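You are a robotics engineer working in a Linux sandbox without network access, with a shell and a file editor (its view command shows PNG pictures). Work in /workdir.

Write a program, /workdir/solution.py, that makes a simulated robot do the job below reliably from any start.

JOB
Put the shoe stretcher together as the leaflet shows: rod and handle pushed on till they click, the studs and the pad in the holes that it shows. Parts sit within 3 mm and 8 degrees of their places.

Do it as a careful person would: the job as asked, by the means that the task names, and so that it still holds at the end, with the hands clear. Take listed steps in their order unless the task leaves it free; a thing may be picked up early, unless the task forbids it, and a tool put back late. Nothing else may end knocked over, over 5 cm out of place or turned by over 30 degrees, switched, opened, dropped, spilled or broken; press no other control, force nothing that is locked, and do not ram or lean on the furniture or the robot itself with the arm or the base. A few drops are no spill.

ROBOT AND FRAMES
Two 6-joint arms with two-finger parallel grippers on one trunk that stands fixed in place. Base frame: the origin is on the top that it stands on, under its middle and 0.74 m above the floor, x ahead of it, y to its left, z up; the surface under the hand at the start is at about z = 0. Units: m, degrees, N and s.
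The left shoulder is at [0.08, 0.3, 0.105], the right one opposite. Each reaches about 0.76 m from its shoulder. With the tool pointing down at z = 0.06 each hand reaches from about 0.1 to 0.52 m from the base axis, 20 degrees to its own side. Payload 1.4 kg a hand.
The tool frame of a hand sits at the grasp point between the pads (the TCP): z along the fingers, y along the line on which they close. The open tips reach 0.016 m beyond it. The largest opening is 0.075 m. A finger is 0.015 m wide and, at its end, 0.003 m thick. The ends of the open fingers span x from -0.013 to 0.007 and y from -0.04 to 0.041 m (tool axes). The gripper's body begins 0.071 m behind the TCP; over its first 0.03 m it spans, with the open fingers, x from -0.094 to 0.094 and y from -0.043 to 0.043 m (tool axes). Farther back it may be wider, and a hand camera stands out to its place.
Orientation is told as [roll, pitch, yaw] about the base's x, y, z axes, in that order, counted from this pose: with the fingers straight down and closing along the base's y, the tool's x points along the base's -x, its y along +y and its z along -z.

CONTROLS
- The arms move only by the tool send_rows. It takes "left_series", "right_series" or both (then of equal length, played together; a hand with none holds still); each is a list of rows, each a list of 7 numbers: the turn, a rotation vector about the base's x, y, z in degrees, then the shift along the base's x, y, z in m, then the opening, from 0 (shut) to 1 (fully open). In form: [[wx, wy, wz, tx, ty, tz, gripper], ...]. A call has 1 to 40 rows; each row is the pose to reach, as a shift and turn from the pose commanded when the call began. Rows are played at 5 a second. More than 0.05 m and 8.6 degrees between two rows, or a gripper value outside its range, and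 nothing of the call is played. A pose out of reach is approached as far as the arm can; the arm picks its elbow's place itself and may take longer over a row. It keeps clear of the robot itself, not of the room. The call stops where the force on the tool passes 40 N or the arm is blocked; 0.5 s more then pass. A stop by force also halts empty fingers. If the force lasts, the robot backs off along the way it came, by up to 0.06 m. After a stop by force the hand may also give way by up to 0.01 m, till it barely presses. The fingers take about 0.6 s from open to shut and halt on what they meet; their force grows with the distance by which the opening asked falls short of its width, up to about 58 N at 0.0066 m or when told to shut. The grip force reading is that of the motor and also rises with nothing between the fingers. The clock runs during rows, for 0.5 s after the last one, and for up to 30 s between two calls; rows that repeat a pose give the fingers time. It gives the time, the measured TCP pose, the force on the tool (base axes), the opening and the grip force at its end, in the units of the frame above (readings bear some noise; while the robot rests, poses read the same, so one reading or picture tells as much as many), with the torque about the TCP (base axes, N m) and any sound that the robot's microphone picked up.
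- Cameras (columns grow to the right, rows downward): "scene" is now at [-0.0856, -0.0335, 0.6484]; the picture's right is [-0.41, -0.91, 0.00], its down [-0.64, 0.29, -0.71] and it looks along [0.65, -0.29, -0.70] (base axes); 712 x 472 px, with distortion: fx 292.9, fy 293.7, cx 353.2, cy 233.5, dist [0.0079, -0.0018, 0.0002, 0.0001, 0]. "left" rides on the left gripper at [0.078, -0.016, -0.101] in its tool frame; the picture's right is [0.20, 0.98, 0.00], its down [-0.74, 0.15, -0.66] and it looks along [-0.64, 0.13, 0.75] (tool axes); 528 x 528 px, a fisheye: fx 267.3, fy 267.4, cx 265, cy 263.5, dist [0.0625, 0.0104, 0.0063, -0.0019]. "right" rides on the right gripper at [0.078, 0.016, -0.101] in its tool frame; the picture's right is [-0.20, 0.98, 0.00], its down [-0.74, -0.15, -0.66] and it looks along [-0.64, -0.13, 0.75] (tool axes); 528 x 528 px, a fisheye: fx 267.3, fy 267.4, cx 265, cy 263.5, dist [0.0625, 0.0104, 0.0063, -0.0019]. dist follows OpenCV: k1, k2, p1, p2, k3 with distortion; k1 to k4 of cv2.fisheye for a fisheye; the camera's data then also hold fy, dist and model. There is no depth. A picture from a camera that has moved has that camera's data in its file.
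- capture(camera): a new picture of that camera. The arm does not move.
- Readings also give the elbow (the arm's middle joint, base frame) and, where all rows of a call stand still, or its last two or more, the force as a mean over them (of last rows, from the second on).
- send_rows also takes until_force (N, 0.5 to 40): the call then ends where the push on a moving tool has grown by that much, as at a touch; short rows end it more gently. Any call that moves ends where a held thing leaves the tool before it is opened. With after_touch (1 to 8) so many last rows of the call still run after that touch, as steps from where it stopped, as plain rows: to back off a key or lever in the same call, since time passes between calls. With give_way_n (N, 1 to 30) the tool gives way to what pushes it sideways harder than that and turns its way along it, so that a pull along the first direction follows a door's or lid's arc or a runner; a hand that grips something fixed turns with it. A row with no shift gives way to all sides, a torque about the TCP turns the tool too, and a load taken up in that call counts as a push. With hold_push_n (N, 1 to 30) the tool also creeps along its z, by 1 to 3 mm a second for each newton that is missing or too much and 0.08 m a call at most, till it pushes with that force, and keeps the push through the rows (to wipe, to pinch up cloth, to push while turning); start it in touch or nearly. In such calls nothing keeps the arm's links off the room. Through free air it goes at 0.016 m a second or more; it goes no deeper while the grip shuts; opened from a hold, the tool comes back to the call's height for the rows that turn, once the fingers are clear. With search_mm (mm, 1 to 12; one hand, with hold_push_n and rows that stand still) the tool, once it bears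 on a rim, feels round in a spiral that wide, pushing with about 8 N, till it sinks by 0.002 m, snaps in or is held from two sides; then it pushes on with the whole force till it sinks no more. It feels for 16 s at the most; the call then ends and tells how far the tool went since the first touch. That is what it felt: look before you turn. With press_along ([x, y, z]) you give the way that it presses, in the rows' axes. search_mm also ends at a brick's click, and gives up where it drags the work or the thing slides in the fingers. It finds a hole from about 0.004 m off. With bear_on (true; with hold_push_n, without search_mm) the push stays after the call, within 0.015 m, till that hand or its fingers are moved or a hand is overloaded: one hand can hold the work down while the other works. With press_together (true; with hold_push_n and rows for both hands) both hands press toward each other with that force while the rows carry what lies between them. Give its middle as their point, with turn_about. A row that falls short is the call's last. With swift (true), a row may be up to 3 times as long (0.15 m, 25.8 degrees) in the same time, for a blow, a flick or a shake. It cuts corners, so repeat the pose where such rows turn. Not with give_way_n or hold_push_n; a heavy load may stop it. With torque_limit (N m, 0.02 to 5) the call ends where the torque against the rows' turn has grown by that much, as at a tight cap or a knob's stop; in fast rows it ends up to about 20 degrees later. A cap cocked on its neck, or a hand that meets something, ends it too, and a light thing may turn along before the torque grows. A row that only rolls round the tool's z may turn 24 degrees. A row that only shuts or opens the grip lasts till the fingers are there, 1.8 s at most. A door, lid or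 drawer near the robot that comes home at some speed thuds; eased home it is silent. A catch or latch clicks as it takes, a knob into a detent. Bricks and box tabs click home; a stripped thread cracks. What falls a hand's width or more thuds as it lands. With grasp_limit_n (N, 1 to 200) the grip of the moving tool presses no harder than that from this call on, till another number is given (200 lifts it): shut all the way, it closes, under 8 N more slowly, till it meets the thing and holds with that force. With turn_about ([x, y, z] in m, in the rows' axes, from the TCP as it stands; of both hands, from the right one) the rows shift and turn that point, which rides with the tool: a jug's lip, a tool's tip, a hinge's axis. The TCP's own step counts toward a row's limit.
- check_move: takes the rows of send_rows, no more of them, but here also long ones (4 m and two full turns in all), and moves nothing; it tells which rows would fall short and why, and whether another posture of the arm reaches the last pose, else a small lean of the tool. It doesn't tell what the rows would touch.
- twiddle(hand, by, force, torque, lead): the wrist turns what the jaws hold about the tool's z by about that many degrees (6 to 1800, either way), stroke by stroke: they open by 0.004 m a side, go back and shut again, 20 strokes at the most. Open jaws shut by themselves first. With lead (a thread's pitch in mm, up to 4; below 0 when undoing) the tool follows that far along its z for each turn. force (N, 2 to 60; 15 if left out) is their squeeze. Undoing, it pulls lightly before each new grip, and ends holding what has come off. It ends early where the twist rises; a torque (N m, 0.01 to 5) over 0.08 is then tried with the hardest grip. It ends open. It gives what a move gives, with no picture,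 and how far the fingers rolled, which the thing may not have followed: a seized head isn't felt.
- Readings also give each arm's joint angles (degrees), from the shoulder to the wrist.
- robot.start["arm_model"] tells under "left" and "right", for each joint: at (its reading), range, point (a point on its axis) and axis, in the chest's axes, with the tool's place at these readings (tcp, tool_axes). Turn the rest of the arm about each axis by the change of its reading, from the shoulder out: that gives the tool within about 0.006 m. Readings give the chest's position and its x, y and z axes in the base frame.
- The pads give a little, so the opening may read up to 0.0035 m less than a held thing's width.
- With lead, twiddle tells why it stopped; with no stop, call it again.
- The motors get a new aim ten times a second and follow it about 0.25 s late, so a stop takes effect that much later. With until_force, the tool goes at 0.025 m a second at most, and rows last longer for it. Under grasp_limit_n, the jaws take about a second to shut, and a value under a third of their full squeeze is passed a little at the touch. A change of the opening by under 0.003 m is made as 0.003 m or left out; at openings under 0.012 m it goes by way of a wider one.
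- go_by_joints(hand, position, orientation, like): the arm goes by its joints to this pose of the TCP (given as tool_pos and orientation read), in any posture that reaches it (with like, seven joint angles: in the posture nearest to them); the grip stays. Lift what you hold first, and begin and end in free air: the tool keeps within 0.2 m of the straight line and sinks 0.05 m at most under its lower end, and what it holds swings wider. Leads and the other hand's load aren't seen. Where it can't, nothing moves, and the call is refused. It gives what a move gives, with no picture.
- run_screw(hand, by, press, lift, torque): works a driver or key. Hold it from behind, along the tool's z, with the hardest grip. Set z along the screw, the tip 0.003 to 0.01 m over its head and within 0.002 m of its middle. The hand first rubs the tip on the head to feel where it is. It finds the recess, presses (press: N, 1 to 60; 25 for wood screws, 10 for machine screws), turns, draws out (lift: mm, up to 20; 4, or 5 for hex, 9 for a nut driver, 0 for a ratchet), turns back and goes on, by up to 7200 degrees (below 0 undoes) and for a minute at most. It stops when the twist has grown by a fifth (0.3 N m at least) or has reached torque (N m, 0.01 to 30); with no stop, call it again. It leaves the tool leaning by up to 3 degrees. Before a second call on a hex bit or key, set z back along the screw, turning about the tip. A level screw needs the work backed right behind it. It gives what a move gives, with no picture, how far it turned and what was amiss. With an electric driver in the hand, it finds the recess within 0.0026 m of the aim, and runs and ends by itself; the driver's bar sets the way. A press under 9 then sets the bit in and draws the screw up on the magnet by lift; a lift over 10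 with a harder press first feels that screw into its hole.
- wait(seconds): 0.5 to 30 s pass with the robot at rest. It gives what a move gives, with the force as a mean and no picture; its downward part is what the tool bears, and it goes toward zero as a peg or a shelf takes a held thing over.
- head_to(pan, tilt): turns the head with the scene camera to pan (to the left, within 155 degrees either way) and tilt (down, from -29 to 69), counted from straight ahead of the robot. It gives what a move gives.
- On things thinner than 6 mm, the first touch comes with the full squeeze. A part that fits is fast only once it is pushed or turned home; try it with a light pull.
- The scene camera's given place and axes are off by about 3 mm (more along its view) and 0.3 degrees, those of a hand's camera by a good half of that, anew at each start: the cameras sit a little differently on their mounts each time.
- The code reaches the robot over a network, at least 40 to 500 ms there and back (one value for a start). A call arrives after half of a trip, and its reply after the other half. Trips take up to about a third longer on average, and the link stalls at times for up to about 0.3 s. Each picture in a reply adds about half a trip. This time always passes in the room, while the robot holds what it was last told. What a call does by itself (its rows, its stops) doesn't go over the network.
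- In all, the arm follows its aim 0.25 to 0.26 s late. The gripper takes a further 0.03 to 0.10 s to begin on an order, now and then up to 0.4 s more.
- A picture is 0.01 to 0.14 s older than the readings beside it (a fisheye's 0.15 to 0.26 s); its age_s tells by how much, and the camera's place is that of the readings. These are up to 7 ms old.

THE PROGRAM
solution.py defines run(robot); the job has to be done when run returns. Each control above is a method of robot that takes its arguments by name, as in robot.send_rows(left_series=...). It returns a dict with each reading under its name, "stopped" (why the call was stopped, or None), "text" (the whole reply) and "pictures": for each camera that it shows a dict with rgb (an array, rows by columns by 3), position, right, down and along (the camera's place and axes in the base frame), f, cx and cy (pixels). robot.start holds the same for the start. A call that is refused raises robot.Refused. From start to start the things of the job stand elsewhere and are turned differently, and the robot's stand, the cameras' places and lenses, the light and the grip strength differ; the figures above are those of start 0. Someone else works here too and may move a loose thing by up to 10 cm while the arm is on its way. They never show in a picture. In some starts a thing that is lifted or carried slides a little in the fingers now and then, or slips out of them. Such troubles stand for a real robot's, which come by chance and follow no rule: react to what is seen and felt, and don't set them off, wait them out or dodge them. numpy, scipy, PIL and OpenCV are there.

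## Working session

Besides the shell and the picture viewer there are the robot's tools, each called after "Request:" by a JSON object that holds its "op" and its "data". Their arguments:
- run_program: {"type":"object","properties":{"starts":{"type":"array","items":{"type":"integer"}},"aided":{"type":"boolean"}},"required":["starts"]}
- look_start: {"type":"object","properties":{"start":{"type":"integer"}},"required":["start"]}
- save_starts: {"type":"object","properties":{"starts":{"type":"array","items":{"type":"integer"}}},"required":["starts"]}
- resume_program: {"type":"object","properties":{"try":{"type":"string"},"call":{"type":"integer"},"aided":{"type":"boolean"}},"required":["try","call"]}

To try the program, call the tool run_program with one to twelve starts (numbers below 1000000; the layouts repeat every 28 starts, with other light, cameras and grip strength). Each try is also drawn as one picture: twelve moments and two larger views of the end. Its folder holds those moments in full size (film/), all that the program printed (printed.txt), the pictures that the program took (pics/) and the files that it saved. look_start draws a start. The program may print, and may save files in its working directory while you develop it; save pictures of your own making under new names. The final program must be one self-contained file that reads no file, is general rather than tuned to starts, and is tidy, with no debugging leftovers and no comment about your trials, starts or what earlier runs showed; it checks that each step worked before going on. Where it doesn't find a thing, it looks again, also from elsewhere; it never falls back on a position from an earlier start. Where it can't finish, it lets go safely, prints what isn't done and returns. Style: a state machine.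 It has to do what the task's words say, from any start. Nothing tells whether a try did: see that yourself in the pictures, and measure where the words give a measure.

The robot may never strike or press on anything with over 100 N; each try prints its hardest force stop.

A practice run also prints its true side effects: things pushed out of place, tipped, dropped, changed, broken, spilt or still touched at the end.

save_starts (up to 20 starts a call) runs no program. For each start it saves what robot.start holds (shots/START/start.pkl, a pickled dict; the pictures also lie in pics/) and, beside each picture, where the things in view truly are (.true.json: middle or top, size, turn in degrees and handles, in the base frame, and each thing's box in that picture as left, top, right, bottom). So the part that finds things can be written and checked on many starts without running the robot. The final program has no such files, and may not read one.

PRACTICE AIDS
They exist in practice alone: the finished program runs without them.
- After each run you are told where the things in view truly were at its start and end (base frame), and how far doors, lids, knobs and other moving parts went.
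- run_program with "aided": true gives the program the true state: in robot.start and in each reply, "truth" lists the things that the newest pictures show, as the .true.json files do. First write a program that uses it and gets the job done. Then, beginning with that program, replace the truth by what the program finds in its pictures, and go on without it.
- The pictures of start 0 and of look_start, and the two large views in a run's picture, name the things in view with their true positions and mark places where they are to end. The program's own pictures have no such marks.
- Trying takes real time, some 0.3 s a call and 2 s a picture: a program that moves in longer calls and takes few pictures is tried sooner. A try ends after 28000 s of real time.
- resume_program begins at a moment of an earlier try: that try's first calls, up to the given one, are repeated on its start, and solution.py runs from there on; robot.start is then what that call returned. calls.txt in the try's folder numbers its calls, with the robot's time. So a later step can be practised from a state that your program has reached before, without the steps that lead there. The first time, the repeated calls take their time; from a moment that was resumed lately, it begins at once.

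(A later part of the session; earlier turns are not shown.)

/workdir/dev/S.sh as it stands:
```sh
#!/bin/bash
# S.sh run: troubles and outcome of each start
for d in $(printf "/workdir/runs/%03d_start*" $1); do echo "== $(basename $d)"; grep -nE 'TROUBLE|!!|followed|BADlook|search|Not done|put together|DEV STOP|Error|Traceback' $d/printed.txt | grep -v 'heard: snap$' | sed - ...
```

Request:
{"op": "run_program", "data": {"starts": [595,602,613,615,600,608,592,597], "aided": true}}

```text
start 595: the program ran to its end; ended at 1697 s after 665 calls; force stops 0; side effects: none; picture: runs/031_start595/film.png
truly, at the start (base frame, m): stretcher toe block middle [0.349, 0.075, 0.031], turned 165.0 degrees; length spacer middle [0.611, -0.095, 0.035], turned -7.0 degrees; stretcher heel block middle [0.781, 0.065, 0.032], turned -136.0 degrees; bunion stud middle [0.216, -0.071, 0.032], turned -7.0 degrees; bunion stud middle [0.263, -0.077, 0.032], turned -7.0 degrees; bunion stud middle [0.311, -0.082, 0.032], turned -7.0 degrees; instep pad middle [0.247, -0.014, 0.032], turned -7.0 degrees; stretcher rod middle [0.462, -0.079, 0.033], turned -97.0 degrees; stretcher handle middle [0.716, -0.083, 0.034], turned 167.0 degrees; shoe stretcher leaflet middle [0.539, 0.339, 0.133], turned 2.0 degrees; parts rack middle [0.477, -0.071, 0.021], turned -7.0 degrees; shoe stretcher project board middle [0.488, 0.019, 0.005], turned -7.0 degrees
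truly, at the end (base frame, m): stretcher toe block middle [0.339, 0.075, 0.031], turned 171.0 degrees; length spacer middle [0.44, 0.059, 0.032], turned -9.0 degrees; stretcher heel block middle [0.487, 0.052, 0.032], turned -8.0 degrees; bunion stud middle [0.351, 0.09, 0.043], turned -68.0 degrees; bunion stud middle [0.32, 0.061, 0.039], turned -23.0 degrees; bunion stud middle [0.301, 0.097, 0.036], turned -174.0 degrees; instep pad middle [0.374, 0.069, 0.049], turned -177.0 degrees; stretcher handle middle [0.533, 0.045, 0.033], turned -105.0 degrees; shoe stretcher leaflet middle [0.539, 0.339, 0.133], turned 2.0 degrees
26] l board 0.49/194 pad 0.98/55 | pad err[5.6 2.5 0. ] toe err[5.1 2.2 0. ] off[0.4 -0.2 -0.1] tilt[-0.4 0. ] toe@[-80.5 39. ] -3.3 bias[-0. -0.1 -0.1 -0.1 0.1 0.1]
CHOOSE pad [call 626, 2075 s, clock 1604]
INSPECT toe [call 626, 2075 s, clock 1604]
  look 224 [628] l toe 1.00/101
   final {'rod': [-0.001, -0.0003, 0.0003], 'spacer': [0.0011, -0.0001, -0.0007], 'heel': [0.0008, -0.0001, 0.0005], 'handle': [0.0001, -0.0002, 0.0], 'stud1': [0.0005, -0.0002, -0.0002], 'stud2': [0.0001, 0.0003, 0.0005], 'stud3': [0.0005, 0.0002, -0.0002], 'pad': [0.0006, -0.0003, 0.0001]}
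RETURN_BOARD toe [call 628, 2080 s, clock 1608]
  look 225 [631] l
  look 226 [633] l handle 0.73/37
  look 227 [637] r
  look 228 [639] r
   tips z 0.0061 0.0073   exert l 24deg [ -1.4 -13.6   0.3] F [-5.5 25.9  1.4] r 23deg [ 0.5 13.8  2.3] F [ -5.  -24.9   0.6]
   tips z 0.0064 0.0074   exert l 24deg [0.5 0.  0.4] F [-3.  23.2  2.1] r 22deg [ 0.3 -0.1  0.2] F [ -7.  -23.9  -0.3]
   tips z 0.0067 0.0076   exert l 24deg [ 0.4 -0.2  0.3] F [-8.  25.2  1. ] r 21deg [0.2 0.  0.2] F [ -7.9 -24.    0.6]
   tips z 0.0069 0.0081   exert l 24deg [ 0.4 -0.2  0.2] F [-6.8 23.3  0.9] r 22deg [ 0.5 -0.3  0.5] F [ -5.4 -21.1   1.5]
   tips z 0.007 0.0081   exert l 23deg [2.2 0.1 0. ] F [-9.2 25.  -0.4] r 24deg [ 2. -0. -0.] F [ -9.  -23.3  -0.8]
   tips z 0.0076 0.0084   exert l 23deg [11.8 -1.6  0.3] F [-6.3 23.2 -3.4] r 26deg [10.2 -1.2  0. ] F [ -6.1 -23.3  -0.9]
   tips z 0.0078 0.0085   exert l 23deg [10.8 -0.6  0.1] F [-7.1 22.9 -2.9] r 25deg [10.5 -0.3  0.1] F [ -7.5 -24.5  -1.9]
   tips z 0.0074 0.0086   exert l 23deg [12.5 -1.1 -0.4] F [-6.1 22.1 -3.3] r 25deg [12.1 -0.9 -0. ] F [ -7.3 -23.5  -3.8]
   tips z 0.0076 0.0085   exert l 23deg [14.9 -1.   0.1] F [-5.4 20.8 -6. ] r 24deg [14.4 -0.7 -0.1] F [ -7.7 -23.8  -3.9]
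   tips z 0.0075 0.0088   exert l 23deg [15.1  0.2 -0.1] F [-6.3 21.1 -5.1] r 24deg [15.6  0.6  0.2] F [ -7.  -23.4  -4.4]
   tips z 0.0077 0.0085   exert l 23deg [14.7 -0.5  0.2] F [-6.8 21.1 -3.9] r 23deg [15.6  0.3 -0.3] F [ -7.  -23.6  -3.9]
   tips z 0.0076 0.0085   exert l 24deg [16.5  0.3 -0.1] F [-6.9 20.4 -4.7] r 23deg [16.8  0.9 -0.1] F [ -6.3 -23.   -4.6]
   tips z 0.0063 0.0055   exert l 0deg [-0.6  8.3 -1.2] F [2.9 0.9 1.3] r 0deg [-0.7 -8.6 -2.9] F [-1.1 -1.4 -1.7]
  look 229 [658] s toe 0.95/78
  look 230 [659] l
  look 231 [660] r
   drawn -2 [([0.49, 0.017, 0.005], -5.0)] [496.   17.7]
FINISH toe [call 660, 2164 s, clock 1674]
The shoe stretcher is put together.

start 602: the program ran to its end; ended at 1109 s after 485 calls; force stops 0; side effects: none; picture: runs/031_start602/film.png
truly, at the start (base frame, m): stretcher toe block middle [0.338, 0.073, 0.031], turned 165.0 degrees; length spacer middle [0.598, -0.099, 0.035], turned -7.0 degrees; stretcher heel block middle [0.738, 0.081, 0.032], turned 165.0 degrees; bunion stud middle [0.204, -0.071, 0.032], turned -7.0 degrees; bunion stud middle [0.251, -0.077, 0.032], turned -7.0 degrees; bunion stud middle [0.299, -0.083, 0.032], turned -7.0 degrees; instep pad middle [0.236, -0.015, 0.032], turned -7.0 degrees; stretcher rod middle [0.45, -0.081, 0.033], turned -97.0 degrees; stretcher handle middle [0.704, -0.087, 0.034], turned 167.0 degrees; shoe stretcher leaflet middle [0.533, 0.334, 0.133], turned 0.0 degrees; shoe stretcher project board middle [0.476, 0.016, 0.005], turned -7.0 degrees; parts rack middle [0.465, -0.073, 0.021], turned -7.0 degrees
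truly, at the end (base frame, m): stretcher toe block middle [0.334, 0.072, 0.031], turned 171.0 degrees; length spacer middle [0.436, 0.058, 0.032], turned -8.0 degrees; stretcher heel block middle [0.482, 0.051, 0.032], turned -8.0 degrees; bunion stud middle [0.346, 0.088, 0.043], turned -53.0 degrees; bunion stud middle [0.316, 0.058, 0.039], turned -173.0 degrees; bunion stud middle [0.296, 0.095, 0.036], turned 149.0 degrees; instep pad middle [0.37, 0.067, 0.049], turned -54.0 degrees; stretcher handle middle [0.529, 0.045, 0.033], turned -105.0 degrees; shoe stretcher leaflet middle [0.533, 0.334, 0.133], turned 0.0 degrees
clock 1029]
  look 164 [447] l pad 0.98/55 | pad err[-0.3 1.3 1.1] toe err[0.3 0.7 0. ] off[1.5 -0.1 0. ] tilt[0.3 0. ] toe@[-77.8 38.8] -1.8 bias[0. -0. -0.1 0. 0. 0.1]
CHOOSE pad [call 447, 1588 s, clock 1029]
INSPECT toe [call 447, 1588 s, clock 1029]
  look 165 [449] l toe 1.00/101
   final {'rod': [-0.0, -0.0001, -0.0], 'spacer': [0.0006, -0.0, -0.0006], 'heel': [0.001, -0.0005, 0.0], 'handle': [0.0001, -0.0, 0.0001], 'stud1': [0.0004, 0.0003, 0.0003], 'stud2': [-0.0, 0.0002, 0.0003], 'stud3': [0.0005, 0.0002, -0.0001], 'pad': [0.0011, -0.0001, 0.0]}
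RETURN_BOARD toe [call 449, 1591 s, clock 1032]
  look 166 [452] l
  look 167 [454] l
  look 168 [458] r
  look 169 [460] r
   tips z 0.0057 0.0086   exert l 25deg [  0.6 -13.4   1.4] F [-5.3 23.5  0.6] r 22deg [-0.8 14.7  2.6] F [ -6.  -25.2   1.8]
   tips z 0.006 0.0088   exert l 25deg [ 0.5 -0.   0.4] F [-5.6 22.7  0.9] r 21deg [ 0.5 -0.1  0.2] F [ -7.4 -24.6   2.2]
   tips z 0.0059 0.0089   exert l 25deg [ 0.5  0.1 -0. ] F [-6.6 23.6  1.7] r 21deg [ 0.4 -0.2  0.1] F [ -8.9 -24.6   0.8]
   tips z 0.0063 0.0092   exert l 25deg [ 0.7 -0.   0.4] F [-6.6 24.2  0.2] r 23deg [0.5 0.  0.3] F [ -7.2 -21.8   2.6]
   tips z 0.0067 0.0093   exert l 25deg [ 2.2 -0.2  0.2] F [-6.6 22.2  0.4] r 24deg [ 2.3 -0.3  0. ] F [ -9.8 -22.9   0.2]
   tips z 0.0075 0.0099   exert l 25deg [11.7 -1.7  0.5] F [-6.5 21.7 -3.5] r 26deg [10.6 -1.6  0.3] F [ -7.2 -22.6  -2.1]
   tips z 0.0073 0.0099   exert l 25deg [12.3 -1.  -0.3] F [-10.3  21.8  -3.6] r 26deg [11.9 -0.5 -0. ] F [ -5.9 -23.   -3.7]
   tips z 0.0079 0.01   exert l 25deg [13.9 -0.6  0.5] F [-6.2 21.  -4.2] r 25deg [13.7 -0.  -0. ] F [ -7.9 -23.5  -3.8]
   tips z 0.0081 0.0099   exert l 25deg [15.  -1.   0.1] F [-5.1 20.  -4.9] r 25deg [14.7 -0.3 -0.1] F [ -9.4 -24.1  -3.1]
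   tips z 0.0083 0.0099   exert l 25deg [15.6 -0.3  0.2] F [-5.1 21.8 -5.1] r 24deg [16.8  0.4 -0.1] F [ -8.6 -22.   -3.2]
   tips z 0.0084 0.0102   exert l 25deg [17.  -0.6  0.1] F [-5.7 21.3 -4.4] r 24deg [18.8  0.5  0.2] F [ -7.9 -22.5  -3.9]
   tips z 0.0082 0.0101   exert l 25deg [17.5 -0.7 -0.1] F [-7.2 21.3 -5.1] r 23deg [18.1 -0.1 -0.1] F [ -7.7 -22.5  -4.2]
   tips z 0.0059 0.0079   exert l 0deg [-1.1  9.9 -2.2] F [-0.5  1.8 -0.4] r 0deg [ 0.6 -8.6 -2.2] F [ 0.4 -0.8 -0.7]
  look 170 [479] s board 0.74/188 toe 0.90/78
  look 171 [480] l
  look 172 [481] r
   drawn -6 [([0.483, 0.015, 0.005], -6.0)] [482.7  15. ]
FINISH toe [call 481, 1661 s, clock 1092]
The shoe stretcher is put together.

start 613: the program ran to its end; ended at 1099 s after 474 calls; force stops 0; side effects: none; picture: runs/031_start613/film.png
truly, at the start (base frame, m): stretcher toe block middle [0.256, 0.09, 0.031], turned 172.0 degrees; length spacer middle [0.535, -0.049, 0.035], turned 0.0 degrees; stretcher heel block middle [0.687, 0.126, 0.032], turned 128.0 degrees; bunion stud middle [0.14, -0.07, 0.032], turned 0.0 degrees; bunion stud middle [0.188, -0.07, 0.032], turned 0.0 degrees; bunion stud middle [0.236, -0.07, 0.032], turned 0.0 degrees; instep pad middle [0.165, -0.01, 0.032], turned 0.0 degrees; stretcher rod middle [0.385, -0.049, 0.033], turned -90.0 degrees; stretcher handle middle [0.639, -0.025, 0.034], turned 174.0 degrees; shoe stretcher leaflet middle [0.407, 0.344, 0.133], turned -1.0 degrees; shoe stretcher project board middle [0.4, 0.05, 0.005], turned 0.0 degrees; parts rack middle [0.4, -0.04, 0.021], turned 0.0 degrees
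truly, at the end (base frame, m): stretcher toe block middle [0.245, 0.089, 0.031], turned -178.0 degrees; length spacer middle [0.347, 0.093, 0.032], turned 3.0 degrees; stretcher heel block middle [0.395, 0.096, 0.032], turned 2.0 degrees; bunion stud middle [0.254, 0.106, 0.043], turned -58.0 degrees; bunion stud middle [0.23, 0.071, 0.039], turned -1.0 degrees; bunion stud middle [0.203, 0.104, 0.036], turned -58.0 degrees; instep pad middle [0.281, 0.09, 0.049], turned -162.0 degrees; stretcher handle middle [0.441, 0.098, 0.033], turned 121.0 degrees; shoe stretcher leaflet middle [0.407, 0.344, 0.133], turned -1.0 degrees
2] toe err[7.7 -2.9 -0. ] miss[0.6 -0.7 -0.6]
  look 165 [449] l pad 1.00/49 | pad err[7.5 -2.9 0.1] toe err[7.7 -2.9 -0. ]
   closed 27.0 for 27.4
MAKE_ROOM pad [call 449, 1422 s, clock 1035]
LINE_UP pad [call 449, 1422 s, clock 1035]
  look 166 [452] l board 0.60/121 pad 1.00/48 | pad err[7.5 -2.5 -0.2] toe err[7.8 -2.7 -0. ] off[48.1 -1.3 3.3] tilt[0. 0.3] toe@[-79.1 42.4] 2.6 bias[-0. -0. -0.2 0.1 0.1 0.2]
  look 167 [454] l board 0.48/100 pad 1.00/48 | pad err[7.4 -2.2 0.4] toe err[7.1 -2.7 -0. ] off[23.7 -0.1 -1.4] tilt[-0. -0.] toe@[-79.8 42.4] 2.5 bias[0. -0.2 -0. 0.1 0. 0.1]
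  look 168 [456] l board 0.48/196 pad 1.00/49 | pad err[7.5 -2.1 -0. ] toe err[7.2 -2.7 -0. ] off[18.3 0.9 -0.4] tilt[-0. 0.1] toe@[-79.7 42.5] 2.6 bias[-0. -0.2 -0. 0.1 0.1 0.1]
  look 169 [458] l board 0.48/198 pad 1.00/48 | pad err[7.4 -3. -0.2] toe err[7. -2.7 -0. ] off[18.1 0.1 1.5] tilt[-0. -0.3] toe@[-79.9 42.6] 2.6 bias[0. -0.2 -0.1 0. 0. 0.2]
  look 170 [460] l board 0.48/198 pad 1.00/48 | pad err[7.1 -2.5 -0. ] toe err[6.8 -2.7 -0. ] off[18.3 -0.5 0.6] tilt[0. 0.1] toe@[-80.1 42.6] 2.6 bias[0.1 -0.1 -0.1 0. 0. 0.2]
ENGAGE pad [call 460, 1452 s, clock 1060]
  look 171 [462] l board 0.61/155 pad 1.00/49 | pad err[7.5 -2.3 0.7] toe err[7.4 -2.7 -0. ] off[1. -0.3 -0.2] tilt[-0. 0.5] toe@[-79.5 42.6] 2.6 bias[0.1 -0.1 -0.1 0. 0. 0.2]
SEAT pad [call 462, 1461 s, clock 1066]
   exert l 3deg [-1.1  0.6 -0.7] F [14.4  0.9  1.5]
   exert l 0deg [ 1.  -0.6  1. ] F [ 0.2 -0.6 -0.6]
  look 172 [465] l board 0.61/154 pad 1.00/48 | pad err[7.4 -2.3 0.6] toe err[7.5 -2.7 -0. ] off[0.9 -0.3 0.1] tilt[-0.1 0.7] toe@[-79.3 42.6] 2.6 bias[0.1 -0.1 -0.1 0. 0. 0.2]
LET_GO pad [call 465, 1468 s, clock 1069]
CHECK pad [call 467, 1472 s, clock 1074]
  look 173 [468] l board 0.55/116 pad 1.00/55 | pad err[7.5 -2. 0.1] toe err[7.6 -2.7 -0. ] off[0.4 -0. 0. ] tilt[-0.3 0. ] toe@[-79.2 42.5] 2.6 bias[0.1 -0.1 -0.1 0. 0. 0.2]
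CHOOSE pad [call 468, 1473 s, clock 1074]
INSPECT toe [call 468, 1473 s, clock 1074]
  look 174 [470] l toe 0.98/101
   final {'rod': [-0.0014, -0.0001, -0.0], 'spacer': [0.003, -0.0004, -0.0005], 'heel': [0.0007, 0.0001, 0.0006], 'handle': [-0.0, -0.0002, 0.0], 'stud1': [0.0004, 0.0004, 0.0002], 'stud2': [0.0001, -0.0, 0.0003], 'stud3': [0.0004, -0.0002, -0.0003], 'pad': [0.0006, -0.0001, 0.0002]}
RETURN_BOARD toe [call 470, 1478 s, clock 1078]
   drawn 0 [([0.4, 0.05, 0.005], 0.0)] [408.1  47.9]
FINISH toe [call 470, 1478 s, clock 1078]
The shoe stretcher is put together.

start 615: the program ran to its end; ended at 1092 s after 497 calls; force stops 0; side effects: none; picture: runs/031_start615/film.png
truly, at the start (base frame, m): stretcher toe block middle [0.256, 0.09, 0.031], turned 172.0 degrees; length spacer middle [0.535, -0.049, 0.035], turned 0.0 degrees; stretcher heel block middle [0.673, 0.111, 0.032], turned 158.0 degrees; bunion stud middle [0.14, -0.07, 0.032], turned 0.0 degrees; bunion stud middle [0.188, -0.07, 0.032], turned 0.0 degrees; bunion stud middle [0.236, -0.07, 0.032], turned 0.0 degrees; instep pad middle [0.165, -0.01, 0.032], turned 0.0 degrees; stretcher rod middle [0.385, -0.049, 0.033], turned -90.0 degrees; stretcher handle middle [0.639, -0.025, 0.034], turned 174.0 degrees; shoe stretcher leaflet middle [0.388, 0.345, 0.133], turned -3.0 degrees; shoe stretcher project board middle [0.4, 0.05, 0.005], turned 0.0 degrees; parts rack middle [0.4, -0.04, 0.021], turned 0.0 degrees
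truly, at the end (base frame, m): stretcher toe block middle [0.245, 0.089, 0.031], turned -177.0 degrees; length spacer middle [0.347, 0.096, 0.032], turned 4.0 degrees; stretcher heel block middle [0.395, 0.098, 0.032], turned 4.0 degrees; bunion stud middle [0.253, 0.106, 0.043], turned -56.0 degrees; bunion stud middle [0.23, 0.071, 0.039], turned -162.0 degrees; bunion stud middle [0.203, 0.103, 0.036], turned 134.0 degrees; instep pad middle [0.281, 0.091, 0.049], turned 33.0 degrees; stretcher handle middle [0.441, 0.102, 0.033], turned 100.0 degrees; shoe stretcher leaflet middle [0.388, 0.345, 0.133], turned -3.0 degrees
-1.3 -1.1 -0.2] toe err[-0.9 -0.9 -0. ] miss[-1.8 0.9 -62. ]
  look 168 [472] l pad 0.98/55 | pad err[-1.2 -0.9 -0.2] toe err[-0.9 -0.9 -0. ] miss[-0.2 -0.6 -35.5]
  look 169 [474] l board 0.71/167 pad 1.00/61 | pad err[-1.2 -0.9 -0.2] toe err[-0.9 -1. -0. ] miss[-0.3 1.5 -17.1]
  look 170 [476] l board 0.74/152 pad 0.98/66 | pad err[-1.2 -0.9 -0.2] toe err[-0.9 -0.9 -0. ] miss[-0.3 -1.2 -0.5]
  look 171 [479] l board 0.73/165 pad 1.00/45 | pad err[-1.2 -0.9 0.3] toe err[-0.8 -0.9 -0. ]
   closed 26.2 for 27.4
MAKE_ROOM pad [call 479, 1468 s, clock 1054]
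LINE_UP pad [call 479, 1468 s, clock 1054]
  look 172 [481] l board 0.53/104 pad 0.98/45 | pad err[-1.4 -0.8 0.6] toe err[-0.8 -0.9 -0. ] off[45.9 -0.3 -0.6] tilt[0.9 0.7] toe@[-79. 43.7] 3.7 bias[0.2 -0.1 0.1 -0.1 0. 0.1]
  look 173 [483] l board 0.58/188 pad 1.00/45 | pad err[-1.1 -0.7 0. ] toe err[-1. -0.8 -0. ] off[24.3 0.8 -0.1] tilt[-0. 0.1] toe@[-79.1 43.7] 3.6 bias[0.1 0. 0. -0.1 0.1 0.1]
  look 174 [485] l board 0.70/156 pad 1.00/45 | pad err[-1.1 -0.5 0.8] toe err[-1.1 -0.8 -0. ] off[17.1 0. -0.1] tilt[0. -0.1] toe@[-79.3 43.7] 3.6 bias[0.1 -0. -0. -0.1 0. 0.2]
ENGAGE pad [call 485, 1485 s, clock 1065]
  look 175 [487] l pad 1.00/45 | pad err[-1.6 -0.8 0.8] toe err[-1. -0.8 -0. ] off[1.2 -0.3 0.5] tilt[0.2 0.6] toe@[-79.1 43.6] 3.6 bias[0.1 -0. -0. -0.1 0. 0.2]
SEAT pad [call 487, 1493 s, clock 1071]
   exert l 3deg [-1.5  0.8 -1.1] F [14.1  0.1 -0.3]
   exert l 0deg [ 1.6 -0.6  0.9] F [0.3 0.  0.1]
  look 176 [490] l pad 1.00/45 | pad err[-1.4 -0.8 0.8] toe err[-0.8 -0.8 -0. ] off[1.1 -0.3 0.5] tilt[0.2 0.8] toe@[-79. 43.6] 3.6 bias[0.1 -0. -0. -0.1 0. 0.2]
LET_GO pad [call 490, 1498 s, clock 1074]
CHECK pad [call 492, 1502 s, clock 1078]
  look 177 [493] l board 0.54/199 pad 1.00/55 | pad err[-0.8 -0.3 0.4] toe err[-0.6 -0.6 -0. ] off[0.8 -0.1 0. ] tilt[-0.3 0. ] toe@[-78.8 43.9] 3.8 bias[0.1 -0. -0. -0.1 0. 0.2]
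CHOOSE pad [call 493, 1505 s, clock 1078]
INSPECT toe [call 493, 1505 s, clock 1078]
  look 178 [495] l toe 0.97/102
   final {'rod': [-0.0015, -0.0002, 0.0001], 'spacer': [0.0007, -0.0001, -0.0004], 'heel': [0.0008, -0.0001, 0.0006], 'handle': [0.0001, -0.0001, 0.0001], 'stud1': [0.0006, 0.0004, 0.0002], 'stud2': [0.0004, 0.0004, 0.0002], 'stud3': [0.0009, -0.0001, -0.0001], 'pad': [0.0007, -0.0002, 0.0002]}
RETURN_BOARD toe [call 495, 1508 s, clock 1081]
   drawn 0 [([0.4, 0.05, 0.005], 0.0)] [399.3  49.6]
FINISH toe [call 495, 1508 s, clock 1081]
The shoe stretcher is put together.

start 600: the program ran to its end; ended at 1295 s after 543 calls; force stops 0; side effects: none; picture: runs/031_start600/film.png
truly, at the start (base frame, m): stretcher toe block middle [0.356, 0.09, 0.031], turned 171.0 degrees; length spacer middle [0.635, -0.049, 0.035], turned 0.0 degrees; stretcher heel block middle [0.735, 0.09, 0.032], turned 0.0 degrees; bunion stud middle [0.24, -0.07, 0.032], turned 0.0 degrees; bunion stud middle [0.288, -0.07, 0.032], turned 0.0 degrees; bunion stud middle [0.336, -0.07, 0.032], turned 0.0 degrees; instep pad middle [0.265, -0.01, 0.032], turned 0.0 degrees; stretcher rod middle [0.485, -0.049, 0.033], turned -90.0 degrees; stretcher handle middle [0.739, -0.025, 0.034], turned 174.0 degrees; shoe stretcher leaflet middle [0.544, 0.334, 0.133], turned 2.0 degrees; shoe stretcher project board middle [0.5, 0.05, 0.005], turned 0.0 degrees; parts rack middle [0.5, -0.04, 0.021], turned 0.0 degrees
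truly, at the end (base frame, m): stretcher toe block middle [0.349, 0.088, 0.031], turned -178.0 degrees; length spacer middle [0.451, 0.092, 0.032], turned 2.0 degrees; stretcher heel block middle [0.499, 0.094, 0.032], turned 2.0 degrees; bunion stud middle [0.357, 0.105, 0.043], turned -59.0 degrees; bunion stud middle [0.333, 0.071, 0.039], turned -162.0 degrees; bunion stud middle [0.307, 0.103, 0.036], turned 157.0 degrees; instep pad middle [0.384, 0.089, 0.049], turned 47.0 degrees; stretcher handle middle [0.545, 0.095, 0.033], turned 123.0 degrees; shoe stretcher leaflet middle [0.544, 0.334, 0.133], turned 2.0 degrees
 502, 1694 s, clock 1208]
   exert l 3deg [-1.5  0.3 -0.6] F [14.8 -0.1 -0.1]
   exert l 0deg [ 1.2 -0.3  0.7] F [0.3 0.5 0.3]
  look 180 [505] l board 0.61/152 pad 0.98/46 | pad err[2. -1.9 0.7] toe err[2.3 -2.4 -0. ] off[1. -0.1 0.2] tilt[-0. 0.5] toe@[-75.2 43.4] 2.2 bias[0. -0. -0.1 -0. 0. 0.2]
LET_GO pad [call 505, 1700 s, clock 1211]
CHECK pad [call 507, 1704 s, clock 1216]
  look 181 [508] l board 0.57/106 pad 1.00/56 | pad err[2.1 -1.7 0.4] toe err[2.2 -2.4 -0. ] off[0.8 0. 0.1] tilt[0.2 0. ] toe@[-75.4 43.4] 2.2 bias[0. -0. -0.1 -0. 0. 0.2]
CHOOSE pad [call 508, 1707 s, clock 1216]
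INSPECT toe [call 508, 1707 s, clock 1216]
  look 182 [510] l toe 0.99/103
   final {'rod': [-0.0018, -0.0001, -0.0], 'spacer': [0.0006, 0.0, -0.0005], 'heel': [0.0003, 0.0001, 0.0006], 'handle': [-0.0002, -0.0004, -0.0], 'stud1': [0.0003, -0.0001, -0.0001], 'stud2': [0.0003, 0.0003, 0.0004], 'stud3': [0.0005, -0.0, -0.0001], 'pad': [0.0006, -0.0, 0.0002]}
RETURN_BOARD toe [call 510, 1711 s, clock 1220]
  look 183 [513] l
  look 184 [515] l
  look 185 [519] r
  look 186 [521] r
   tips z 0.0049 0.0057   exert l 24deg [  0.3 -13.3   0.7] F [-1.7 22.9 -0.8] r 23deg [ 0.4 13.8  1.5] F [ -0.6 -21.9   1.6]
   tips z 0.0048 0.0056   exert l 24deg [ 0.5  0.2 -0.1] F [-6.1 23.7  0. ] r 22deg [ 0.5 -0.2 -0.1] F [ -7.2 -23.1   0.4]
   tips z 0.0049 0.0056   exert l 24deg [0.6 0.1 0.1] F [-7.6 23.9 -1. ] r 21deg [0.5 0.  0.1] F [ -7.7 -24.1   1.3]
   tips z 0.005 0.0061   exert l 23deg [ 0.8 -0.   0.1] F [-8.2 24.5  0. ] r 21deg [ 0.9 -0.1  0.4] F [ -3.6 -21.6   1.6]
   tips z 0.0058 0.0066   exert l 23deg [20.4 -2.4  0.3] F [-3.8 22.2 -4.4] r 23deg [18.8 -2.1  0.2] F [ -3.8 -22.6  -1.2]
   tips z 0.0056 0.0061   exert l 23deg [17.7 -0.6 -0.1] F [-7.9 23.1 -3.4] r 22deg [17.4  0.4 -0.4] F [-10.  -24.2  -2. ]
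   tips z 0.0055 0.0062   exert l 23deg [18.2 -0.9 -0.2] F [-7.3 22.4 -2.5] r 22deg [17.7 -0.3 -0. ] F [ -7.9 -23.3  -2.5]
   tips z 0.0058 0.0061   exert l 23deg [19.1 -0.2  0.3] F [-6.  22.1 -3. ] r 22deg [19.6  1.1 -0.1] F [ -8.2 -23.8  -1.3]
   tips z 0.0056 0.006   exert l 23deg [18.7 -1.  -0.2] F [-9.  21.5 -3.1] r 21deg [18.8 -0.1 -0.1] F [ -9.7 -23.6  -2.7]
   tips z 0.0044 0.004   exert l 0deg [-1.   8.  -1.1] F [2.1 1.3 0.6] r 0deg [-0.6 -8.8 -2. ] F [-2.2 -2.6 -0.6]
  look 187 [537] s toe 1.00/75
  look 188 [538] l
  look 189 [539] r
   drawn 1 [([0.499, 0.048, 0.005], 0.0)] [501.8  45.9]
FINISH toe [call 539, 1783 s, clock 1278]
The shoe stretcher is put together.

start 608: the program ran to its end; ended at 1078 s after 445 calls; force stops 0; side effects: none; picture: runs/031_start608/film.png
truly, at the start (base frame, m): stretcher toe block middle [0.256, 0.09, 0.031], turned 173.0 degrees; length spacer middle [0.535, -0.049, 0.035], turned 0.0 degrees; stretcher heel block middle [0.684, 0.166, 0.032], turned 76.0 degrees; bunion stud middle [0.14, -0.07, 0.032], turned 0.0 degrees; bunion stud middle [0.188, -0.07, 0.032], turned 0.0 degrees; bunion stud middle [0.236, -0.07, 0.032], turned 0.0 degrees; instep pad middle [0.165, -0.01, 0.032], turned 0.0 degrees; stretcher rod middle [0.385, -0.049, 0.033], turned -90.0 degrees; stretcher handle middle [0.639, -0.025, 0.034], turned -179.0 degrees; shoe stretcher leaflet middle [0.402, 0.342, 0.133], turned -2.0 degrees; shoe stretcher project board middle [0.4, 0.05, 0.005], turned 0.0 degrees; parts rack middle [0.4, -0.04, 0.021], turned 0.0 degrees
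truly, at the end (base frame, m): stretcher toe block middle [0.246, 0.088, 0.031], turned -178.0 degrees; length spacer middle [0.348, 0.093, 0.032], turned 3.0 degrees; stretcher heel block middle [0.396, 0.095, 0.032], turned 2.0 degrees; bunion stud middle [0.255, 0.105, 0.043], turned -58.0 degrees; bunion stud middle [0.231, 0.07, 0.039], turned 4.0 degrees; bunion stud middle [0.205, 0.103, 0.036], turned -72.0 degrees; instep pad middle [0.282, 0.089, 0.049], turned -15.0 degrees; stretcher handle middle [0.442, 0.097, 0.033], turned 111.0 degrees; shoe stretcher leaflet middle [0.402, 0.342, 0.133], turned -2.0 degrees
 pad 1.00/62 | pad err[5.3 -1.2 -0.2] toe err[5.1 -1.5 -0. ] miss[-0.7 1.4 -18. ]
  look 153 [421] l pad 0.97/68 | pad err[5.4 -1.2 -0.2] toe err[5.2 -1.6 -0. ] miss[0.5 -1.4 -0.1]
  look 154 [424] l pad 1.00/47 | pad err[5.3 -1. 0.7] toe err[5.2 -1.5 -0. ]
   closed 26.6 for 27.4
MAKE_ROOM pad [call 424, 1386 s, clock 1021]
LINE_UP pad [call 424, 1386 s, clock 1021]
  look 155 [426] l board 0.56/116 pad 1.00/47 | pad err[5.9 -0.4 -0.5] toe err[5.2 -1.4 -0. ] off[44.9 0.5 1.3] tilt[0.4 0.1] toe@[-78.5 41.6] 2.4 bias[0. -0. -0.1 0. -0. 0.1]
  look 156 [428] l board 0.46/100 pad 1.00/47 | pad err[4.7 -0.4 0.3] toe err[4.7 -1.3 -0. ] off[23.7 1.4 -0.1] tilt[-0.1 -0.2] toe@[-79.1 41.8] 2.4 bias[-0.1 -0. -0.1 -0.2 -0. -0.2]
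  look 157 [430] l board 0.46/198 pad 1.00/47 | pad err[5.1 -0.3 0.1] toe err[4.5 -1.3 -0. ] off[18.5 0.4 0.3] tilt[-0. -0.] toe@[-79.3 41.9] 2.4 bias[-0. 0.1 -0.2 -0.1 -0.1 -0.2]
ENGAGE pad [call 430, 1402 s, clock 1034]
  look 158 [432] l board 0.46/197 pad 1.00/47 | pad err[4.9 -1. 0.6] toe err[4.5 -1.3 -0. ] off[12.9 -2.4 -1.4] tilt[1.5 0.7] toe@[-79.3 42.1] 2.5 bias[-0. 0.1 -0.2 -0.1 -0.1 -0.2]
  look 159 [435] l board 0.54/162 pad 1.00/46 | pad err[5.1 -0.6 0.3] toe err[4.9 -1.1 -0. ] off[0.6 -0.3 -0.3] tilt[0.4 1. ] toe@[-78.9 41.7] 2.8 bias[-0. 0.1 -0.2 -0.1 -0.1 -0.2]
SEAT pad [call 435, 1433 s, clock 1052]
   exert l 4deg [-1.   1.1 -1.3] F [19.1  0.4  0.8]
   exert l 0deg [ 0.9 -1.2  1.3] F [3.4 1.1 0.1]
  look 160 [438] l board 0.55/159 pad 0.98/47 | pad err[5.3 -0.7 0.3] toe err[4.9 -1.4 -0. ] off[0.6 -0.1 -0.4] tilt[0.3 1.3] toe@[-78.9 41.6] 2.8 bias[-0. 0.1 -0.2 -0.1 -0.1 -0.2]
LET_GO pad [call 438, 1440 s, clock 1056]
CHECK pad [call 440, 1446 s, clock 1061]
  look 161 [441] l board 0.47/106 spacer 0.73/11 pad 1.00/57 | pad err[4.9 -0.8 1.2] toe err[4.8 -1.3 -0. ] off[1.5 -0.3 -0.1] tilt[-1.5 -0. ] toe@[-79.1 41.6] 2.8 bias[-0. 0.1 -0.2 -0.1 -0.1 -0.2]
CHOOSE pad [call 441, 1447 s, clock 1061]
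INSPECT toe [call 441, 1447 s, clock 1061]
  look 162 [443] l toe 0.99/102
   final {'rod': [-0.0018, -0.0001, 0.0], 'spacer': [0.0013, -0.0001, -0.0006], 'heel': [0.0015, 0.0, 0.0005], 'handle': [0.0001, -0.0002, 0.0001], 'stud1': [0.0006, 0.0, -0.0001], 'stud2': [0.0003, 0.0001, 0.0005], 'stud3': [0.0006, -0.0001, -0.0002], 'pad': [0.0009, -0.0003, -0.0002]}
RETURN_BOARD toe [call 443, 1452 s, clock 1065]
   drawn 0 [([0.4, 0.05, 0.005], 0.0)] [406.2  49.2]
FINISH toe [call 443, 1452 s, clock 1065]
The shoe stretcher is put together.

start 592: the program ran to its end; ended at 1224 s after 550 calls; force stops 0; side effects: none; picture: runs/031_start592/film.png
truly, at the start (base frame, m): stretcher toe block middle [0.356, 0.09, 0.031], turned 172.0 degrees; length spacer middle [0.635, -0.049, 0.035], turned 0.0 degrees; stretcher heel block middle [0.724, 0.117, 0.032], turned -45.0 degrees; bunion stud middle [0.24, -0.07, 0.032], turned 0.0 degrees; bunion stud middle [0.288, -0.07, 0.032], turned 0.0 degrees; bunion stud middle [0.336, -0.07, 0.032], turned 0.0 degrees; instep pad middle [0.265, -0.01, 0.032], turned 0.0 degrees; stretcher rod middle [0.485, -0.049, 0.033], turned -90.0 degrees; stretcher handle middle [0.739, -0.025, 0.034], turned 174.0 degrees; shoe stretcher leaflet middle [0.439, 0.338, 0.133], turned -2.0 degrees; shoe stretcher project board middle [0.5, 0.05, 0.005], turned 0.0 degrees; parts rack middle [0.5, -0.04, 0.021], turned 0.0 degrees
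truly, at the end (base frame, m): stretcher toe block middle [0.36, 0.088, 0.031], turned -179.0 degrees; length spacer middle [0.463, 0.091, 0.032], turned 1.0 degrees; stretcher heel block middle [0.511, 0.092, 0.032], turned 1.0 degrees; bunion stud middle [0.369, 0.106, 0.043], turned -58.0 degrees; bunion stud middle [0.344, 0.071, 0.039], turned -15.0 degrees; bunion stud middle [0.319, 0.105, 0.036], turned 167.0 degrees; instep pad middle [0.396, 0.089, 0.049], turned 1.0 degrees; stretcher handle middle [0.556, 0.093, 0.033], turned 98.0 degrees; shoe stretcher leaflet middle [0.439, 0.338, 0.133], turned -2.0 degrees
 ]
LET_GO pad [call 509, 1607 s, clock 1137]
CHECK pad [call 511, 1612 s, clock 1141]
  look 176 [512] l board 0.55/107 pad 0.98/55 | pad err[-0.6 3.4 0.1] toe err[-0.5 2.7 -0. ] off[0.4 0. 0. ] tilt[0. 0.] toe@[-69.1 39.8] 0.2 bias[-0. -0.1 -0.1 -0.1 -0.2 -0. ]
CHOOSE pad [call 512, 1613 s, clock 1141]
INSPECT toe [call 512, 1613 s, clock 1141]
  look 177 [514] l toe 0.99/101 heel 0.69/29
   final {'rod': [-0.0016, -0.0001, 0.0001], 'spacer': [0.0005, -0.0002, -0.0004], 'heel': [0.0008, 0.0002, 0.0007], 'handle': [-0.0002, -0.0001, -0.0002], 'stud1': [0.0003, 0.0004, 0.0001], 'stud2': [0.0001, -0.0004, 0.0005], 'stud3': [0.0003, 0.0003, 0.0002], 'pad': [0.0005, -0.0001, 0.0002]}
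RETURN_BOARD toe [call 514, 1618 s, clock 1146]
  look 178 [517] l
  look 179 [519] l
  look 180 [523] r
  look 181 [525] r
   tips z 0.0058 0.0078   exert l 24deg [ -1.3 -12.9   1. ] F [-2.8 23.4  1.8] r 23deg [ 2.5 15.6  3.2] F [ -4.4 -22.9   0.7]
   tips z 0.0059 0.0079   exert l 24deg [ 0.5 -0.   0.2] F [-6.4 24.2  0.8] r 23deg [ 0.4 -0.2  0.1] F [ -6.9 -23.8  -0.2]
   tips z 0.0058 0.008   exert l 23deg [ 0.7 -0.1 -0.1] F [-7.7 24.3  0.6] r 22deg [ 0.4 -0.1  0.1] F [ -7.5 -24.8  -0.4]
   tips z 0.006 0.0079   exert l 23deg [ 0.5 -0.   0.2] F [-8.7 23.6  1.1] r 22deg [ 0.7 -0.3 -0. ] F [ -9.9 -24.5  -0.1]
   tips z 0.0066 0.0086   exert l 23deg [10.7 -1.   0.4] F [-6.8 22.7 -2.9] r 23deg [ 9.9 -0.5  0.4] F [ -5.4 -23.5  -2.3]
   tips z 0.0067 0.0085   exert l 23deg [11.5 -0.9 -0. ] F [-6.6 22.  -1.6] r 23deg [11.7 -0.6 -0.2] F [ -7.5 -23.   -2.2]
   tips z 0.0068 0.0083   exert l 23deg [14.1  0.1 -0. ] F [-6.6 21.  -3.6] r 23deg [13.7  0.8 -0.2] F [ -7.5 -21.4  -1.3]
   tips z 0.0068 0.0082   exert l 23deg [16.1 -0.5  0. ] F [-6.8 21.5 -4. ] r 22deg [15.6 -0.2 -0.2] F [ -6.  -21.7  -1.6]
   tips z 0.0071 0.0084   exert l 23deg [16.1 -0.3  0.2] F [-7.2 20.7 -3.7] r 22deg [16.7  0.7  0.2] F [ -9.2 -22.5  -2.9]
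   tips z 0.0071 0.0087   exert l 23deg [17.3  0.3  0.1] F [-6.6 21.  -3.4] r 22deg [16.9  1.2  0.2] F [ -8.  -22.9  -4.2]
   tips z 0.007 0.0083   exert l 23deg [17.4 -0.4 -0.2] F [-7.7 22.2 -3.2] r 22deg [17.2  0.7 -0.3] F [ -7.3 -22.8  -3.2]
   tips z 0.0056 0.006   exert l 0deg [-0.4  8.4 -1.3] F [ 0.5  1.4 -0.3] r 0deg [-1.4 -9.2 -2.2] F [ 1.1 -1.1 -0.4]
  look 182 [543] s toe 0.96/75
  look 183 [544] l rack 0.72/43
  look 184 [545] r
   drawn -5 [([0.505, 0.052, 0.005], 1.0)] [505.2  53.9]
FINISH toe [call 545, 1689 s, clock 1202]
The shoe stretcher is put together.

start 597: the program ran to its end; ended at 827 s after 401 calls; force stops 0; side effects: none; picture: runs/031_start597/film.png
truly, at the start (base frame, m): stretcher toe block middle [0.392, -0.19, 0.031], turned 128.0 degrees; length spacer middle [0.495, -0.484, 0.035], turned -44.0 degrees; stretcher heel block middle [0.687, -0.411, 0.032], turned 152.0 degrees; bunion stud middle [0.198, -0.223, 0.032], turned -44.0 degrees; bunion stud middle [0.232, -0.257, 0.032], turned -44.0 degrees; bunion stud middle [0.266, -0.291, 0.032], turned -44.0 degrees; instep pad middle [0.257, -0.198, 0.032], turned -44.0 degrees; stretcher rod middle [0.387, -0.38, 0.033], turned -134.0 degrees; stretcher handle middle [0.586, -0.54, 0.034], turned 130.0 degrees; parts rack middle [0.404, -0.384, 0.021], turned -44.0 degrees; shoe stretcher project board middle [0.467, -0.319, 0.005], turned -44.0 degrees
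truly, at the end (base frame, m): stretcher toe block middle [0.381, -0.195, 0.031], turned 144.0 degrees; length spacer middle [0.464, -0.254, 0.032], turned -36.0 degrees; stretcher heel block middle [0.503, -0.281, 0.032], turned -36.0 degrees; bunion stud middle [0.398, -0.186, 0.043], turned -141.0 degrees; bunion stud middle [0.358, -0.199, 0.039], turned -50.0 degrees; bunion stud middle [0.357, -0.157, 0.036], turned -51.0 degrees; instep pad middle [0.41, -0.216, 0.049], turned -37.0 degrees; stretcher handle middle [0.54, -0.309, 0.033], turned -133.0 degrees; parts rack middle [0.404, -0.384, 0.021], turned -44.0 degrees; shoe stretcher project board middle [0.467, -0.32, 0.005], turned -44.0 degrees
rr[1.4 -1.6 -0.1] toe err[1. -1.4 -0. ] miss[0.5 -1.2 -18.7]
  look 141 [379] r pad 1.00/66 | pad err[1.4 -1.5 -0.1] toe err[1. -1.4 -0. ] miss[0.3 -0.3 -0.4]
  look 142 [382] r pad 0.98/45 | pad err[1.4 -1.5 0.4] toe err[1. -1.4 -0. ]
   closed 26.1 for 27.4
MAKE_ROOM pad [call 382, 1255 s, clock 787]
LINE_UP pad [call 382, 1255 s, clock 787]
  look 143 [384] r board 0.61/187 rod 0.50/14 spacer 0.60/20 pad 1.00/45 | pad err[1.4 -1.6 0.9] toe err[1.1 -1.5 -0. ] off[43.2 1.4 1. ] tilt[-0.4 -0.4] toe@[-74.4 40.4] 8.8 bias[0. -0. -0.1 -0. -0. -0. ]
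  look 144 [386] r spacer 0.58/26 pad 0.98/45 | pad err[1.2 -2. 1. ] toe err[0.9 -1.4 -0. ] off[22.3 -0.8 -0.1] tilt[0.2 -0.2] toe@[-74.7 40.5] 8.8 bias[0.1 -0.2 -0.2 0.1 0. 0.1]
  look 145 [388] r rod 0.33/12 spacer 0.64/22 pad 1.00/45 | pad err[0.8 -1.3 0.6] toe err[0.4 -1.4 -0. ] off[18.9 -0.8 0.6] tilt[-0. -0.] toe@[-75.2 40.5] 8.8 bias[0. -0.1 -0.3 0. 0.1 0.2]
  look 146 [390] r rod 0.50/14 spacer 0.52/25 pad 1.00/45 | pad err[0.7 -1. 0.2] toe err[0.6 -1.3 -0. ] off[17.5 0.1 0. ] tilt[0.1 0. ] toe@[-75. 40.5] 8.8 bias[0. -0.1 -0.2 -0. 0. 0. ]
ENGAGE pad [call 390, 1276 s, clock 803]
  look 147 [392] r spacer 0.43/28 pad 0.94/36 | pad err[1.3 -1.9 0.2] toe err[0.8 -1.3 -0. ] off[1.5 0. 0.2] tilt[-0.6 -0.2] toe@[-74.9 40.5] 8.8 bias[0. -0.1 -0.2 -0. 0. 0. ]
SEAT pad [call 392, 1284 s, clock 808]
   exert r 4deg [-2.1 -1.2  1.4] F [13.1  0.  -0.2]
   exert r 0deg [ 1.8  0.7 -2.3] F [-0.7 -3.6  3.3]
  look 148 [395] r spacer 0.56/27 pad 1.00/29 | pad err[1.3 -1.7 -0.1] toe err[1.2 -1.3 -0. ] off[1.2 -0.5 0.1] tilt[-0.6 -0.4] toe@[-74.7 40.5] 8.8 bias[0. -0.1 -0.2 -0. 0. 0. ]
LET_GO pad [call 395, 1290 s, clock 812]
CHECK pad [call 397, 1294 s, clock 816]
  look 149 [398] r board 0.62/195 spacer 0.72/19 pad 1.00/39 | pad err[1.3 -1.1 0.5] toe err[1.1 -1.4 -0. ] off[0.9 0.1 -0.1] tilt[0.2 -0. ] toe@[-74.8 40.4] 8.8 bias[0. -0.1 -0.2 -0. 0. 0. ]
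CHOOSE pad [call 398, 1296 s, clock 816]
INSPECT toe [call 398, 1296 s, clock 816]
  look 150 [400] r toe 0.98/128
   final {'rod': [-0.0006, -0.0002, 0.0001], 'spacer': [0.0004, 0.0002, -0.0006], 'heel': [0.0005, 0.0004, 0.0005], 'handle': [0.0, -0.0001, 0.0], 'stud1': [0.0004, -0.0, -0.0001], 'stud2': [0.0003, 0.0002, -0.0002], 'stud3': [0.0006, 0.0003, -0.0001], 'pad': [0.001, 0.0, -0.0002]}
RETURN_BOARD toe [call 400, 1301 s, clock 822]
   drawn 0 [([0.467, -0.32, 0.005], -44.0)] [ 468.  -322.3]
FINISH toe [call 400, 1301 s, clock 822]
The shoe stretcher is put together.
```

```bash
cd /workdir; cp -r src src_v7; dev/S.sh 31 150 30 | grep -v 'held thing left'
```

```text
== 031_start592
14:  search heel True err[1.4 4.7 0.2] 7 [18] l | rod err[1.2 4.3 -0.1] 
72:   [99] send_rows !! right hand out of reach, approached as far as the arm can: row 1 (row 1: the arm would meet the other arm; short by 0.004 m an
79:  TROUBLE the rod has not gone home
123:  BADlook 42 [147] r | spacer err[0.1 1.3 0.5] 
453:The shoe stretcher is put together.
spacer staged 1; heel staged 1; handle staged 1; FINISH toe [call 545, 1689 s, clock 1202]
== 031_start595
14:  search heel True err[4.5 2.1 0.4] 7 [16] l spacer 0.61/18 | rod err[4.8 3.3 -0.5] 
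59:   followed rod [-1.7 -1.8  0.9  0.7 -0.1  7.7]
130:   followed heel [-0.1 -0.1 -5.9  2.3 -3.  -0.1]
133:  TROUBLE the left hand can't reach its goal
145:   followed rack [0.  0.  0.2 2.6 1.8 0. ]
146:   followed heel [-0.1  0.1  0.1 -0.5 -4.2 -0.1]
162:   followed heel [ 1.8  5.5 -0.3  0.5 -0.1  2.2]
164:   [174] send_rows !! stopped in row 13 (left hand): the arm was blocked (hand on something outside); the commanded pose is now the measured one
165:  TROUBLE stopped in row 13 (left hand): the arm was blocked (hand on something outside); the commanded pose is now the measured one
178:   followed heel [-0.3 -5.1  0.9 -0.4 -0.1 -1.5]
235:  search heel True err[6.7 1.5 -0.2] 85 [238] r heel 0.00/103 | heel err[6.7 1.5 -0.2] 
259:   followed heel [ 0.2  0.5  0.2 -2.  -0.   4.9]
283:   followed heel [ 0.4 -2.7  1.  12.1  0.3  3.1]
321:   followed heel [-0.1 -3.9  0.1  2.9  0.1  3.6]
419:   followed handle [ 6.4 -0.7  4.2 -0.5  2.9  1.2]
502:   followed pad [ 0.   0.   3.   0.4 -0.8 -0. ]
594:The shoe stretcher is put together.
heel staged 6; handle staged 1; FINISH toe [call 660, 2164 s, clock 1674]
== 031_start597
12:  search heel True err[2.1 0.4 -0.1] 7 [13] r | rod err[2.7 0. -0.9] 
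46:   [56] send_rows !! right hand out of reach, approached as far as the arm can: row 2 (row 2: the arm would meet the other arm; short by 0.003 m an
53:  TROUBLE the rod has not gone home
73:   [78] send_rows !! right hand out of reach, approached as far as the arm can: row 1 (row 1: the arm would meet the other arm; short by 0.004 m an
79:  TROUBLE the rod has not gone home
141:   followed toe [-0.   0.  12.1  1.3  3.7 -0. ]
393:The shoe stretcher is put together.
heel staged 2; FINISH toe [call 400, 1301 s, clock 822]
== 031_start600
14:  search heel True err[4.3 -0.8 0.3] 7 [16] l | rod err[3. -2.1 -0.1] 
262:   followed handle [ 4.1 -0.2  2.8 -0.2  0.9  0.4]
298:   [372] send_rows !! right hand out of reach, approached as far as the arm can: row 2 (row 2: the arm would meet the other arm; short by 0.005 m 
299:  TROUBLE the arms are in each other's way
444:The shoe stretcher is put together.
pad engages 2; spacer staged 1; heel staged 1; handle staged 1; FINISH toe [call 539, 1783 s, clock 1278]
== 031_start602
14:  search heel True err[-1. 1.5 -0.1] 7 [15] l | rod err[-0.9 1.6 0.1] 
52:   followed rod [ 1.4 -0.4 -0.3 -0.2 -0.1  1. ]
57:   followed rod [-1.5  1.4  1.  -0.3 -0.   0.5]
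93:   followed handle [ 0.   0.  -6.5  1.3  1.6  0. ]
196:   followed heel [ 0.2 -4.3 -0.4  0.5  0.1 -0.9]
209:   followed toe [-0.  -0.  -0.3 -5.  -0.1 -0. ]
216:   followed heel [ 1.1  4.1  1.  -0.5  0.1 -0.1]
224:   followed heel [-1.5 -2.6 -1.5  0.6 -0.1 -1.2]
410:The shoe stretcher is put together.
heel engages 2; spacer staged 1; heel staged 1; FINISH toe [call 481, 1661 s, clock 1092]
== 031_start608
14:  search heel True err[6.1 1.6 0.3] 7 [16] l | rod err[5.3 0. 0.4] 
36:   followed rod [-3.5  1.7  2.2 -0.5 -0.  -0. ]
374:The shoe stretcher is put together.
spacer staged 1; heel staged 1; handle staged 1; FINISH toe [call 443, 1452 s, clock 1065]
== 031_start613
14:  search heel True err[7.4 -0.9 -0.2] 7 [15] l | rod err[6.4 -1.6 0. ] 
35:   followed rod [-3.4  1.6  1.7 -0.2 -0.2 -0.6]
81:   followed toe [-0.   0.   0.1 -1.7 -0.4 -0. ]
148:   followed toe [-0.   0.  -1.4 -2.7  3.3  0. ]
393:The shoe stretcher is put together.
stud3 engages 2; spacer staged 1; heel staged 1; handle staged 1; FINISH toe [call 470, 1478 s, clock 1078]
== 031_start615
14:  search heel True err[1.3 1.4 -0.1] 7 [15] l spacer 0.74/19 | rod err[1.2 0. -0. ] 
158:   followed handle [ 0.   0.  -6.7  6.4  1.4 -0. ]
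262:  TROUBLE the handle has not gone home
336:   followed pad [ 0. -0.  1. -0. -1.  0.]
420:The shoe stretcher is put together.
stud2 engages 2; spacer staged 1; heel staged 1; handle staged 1; FINISH toe [call 495, 1508 s, clock 1081]
```

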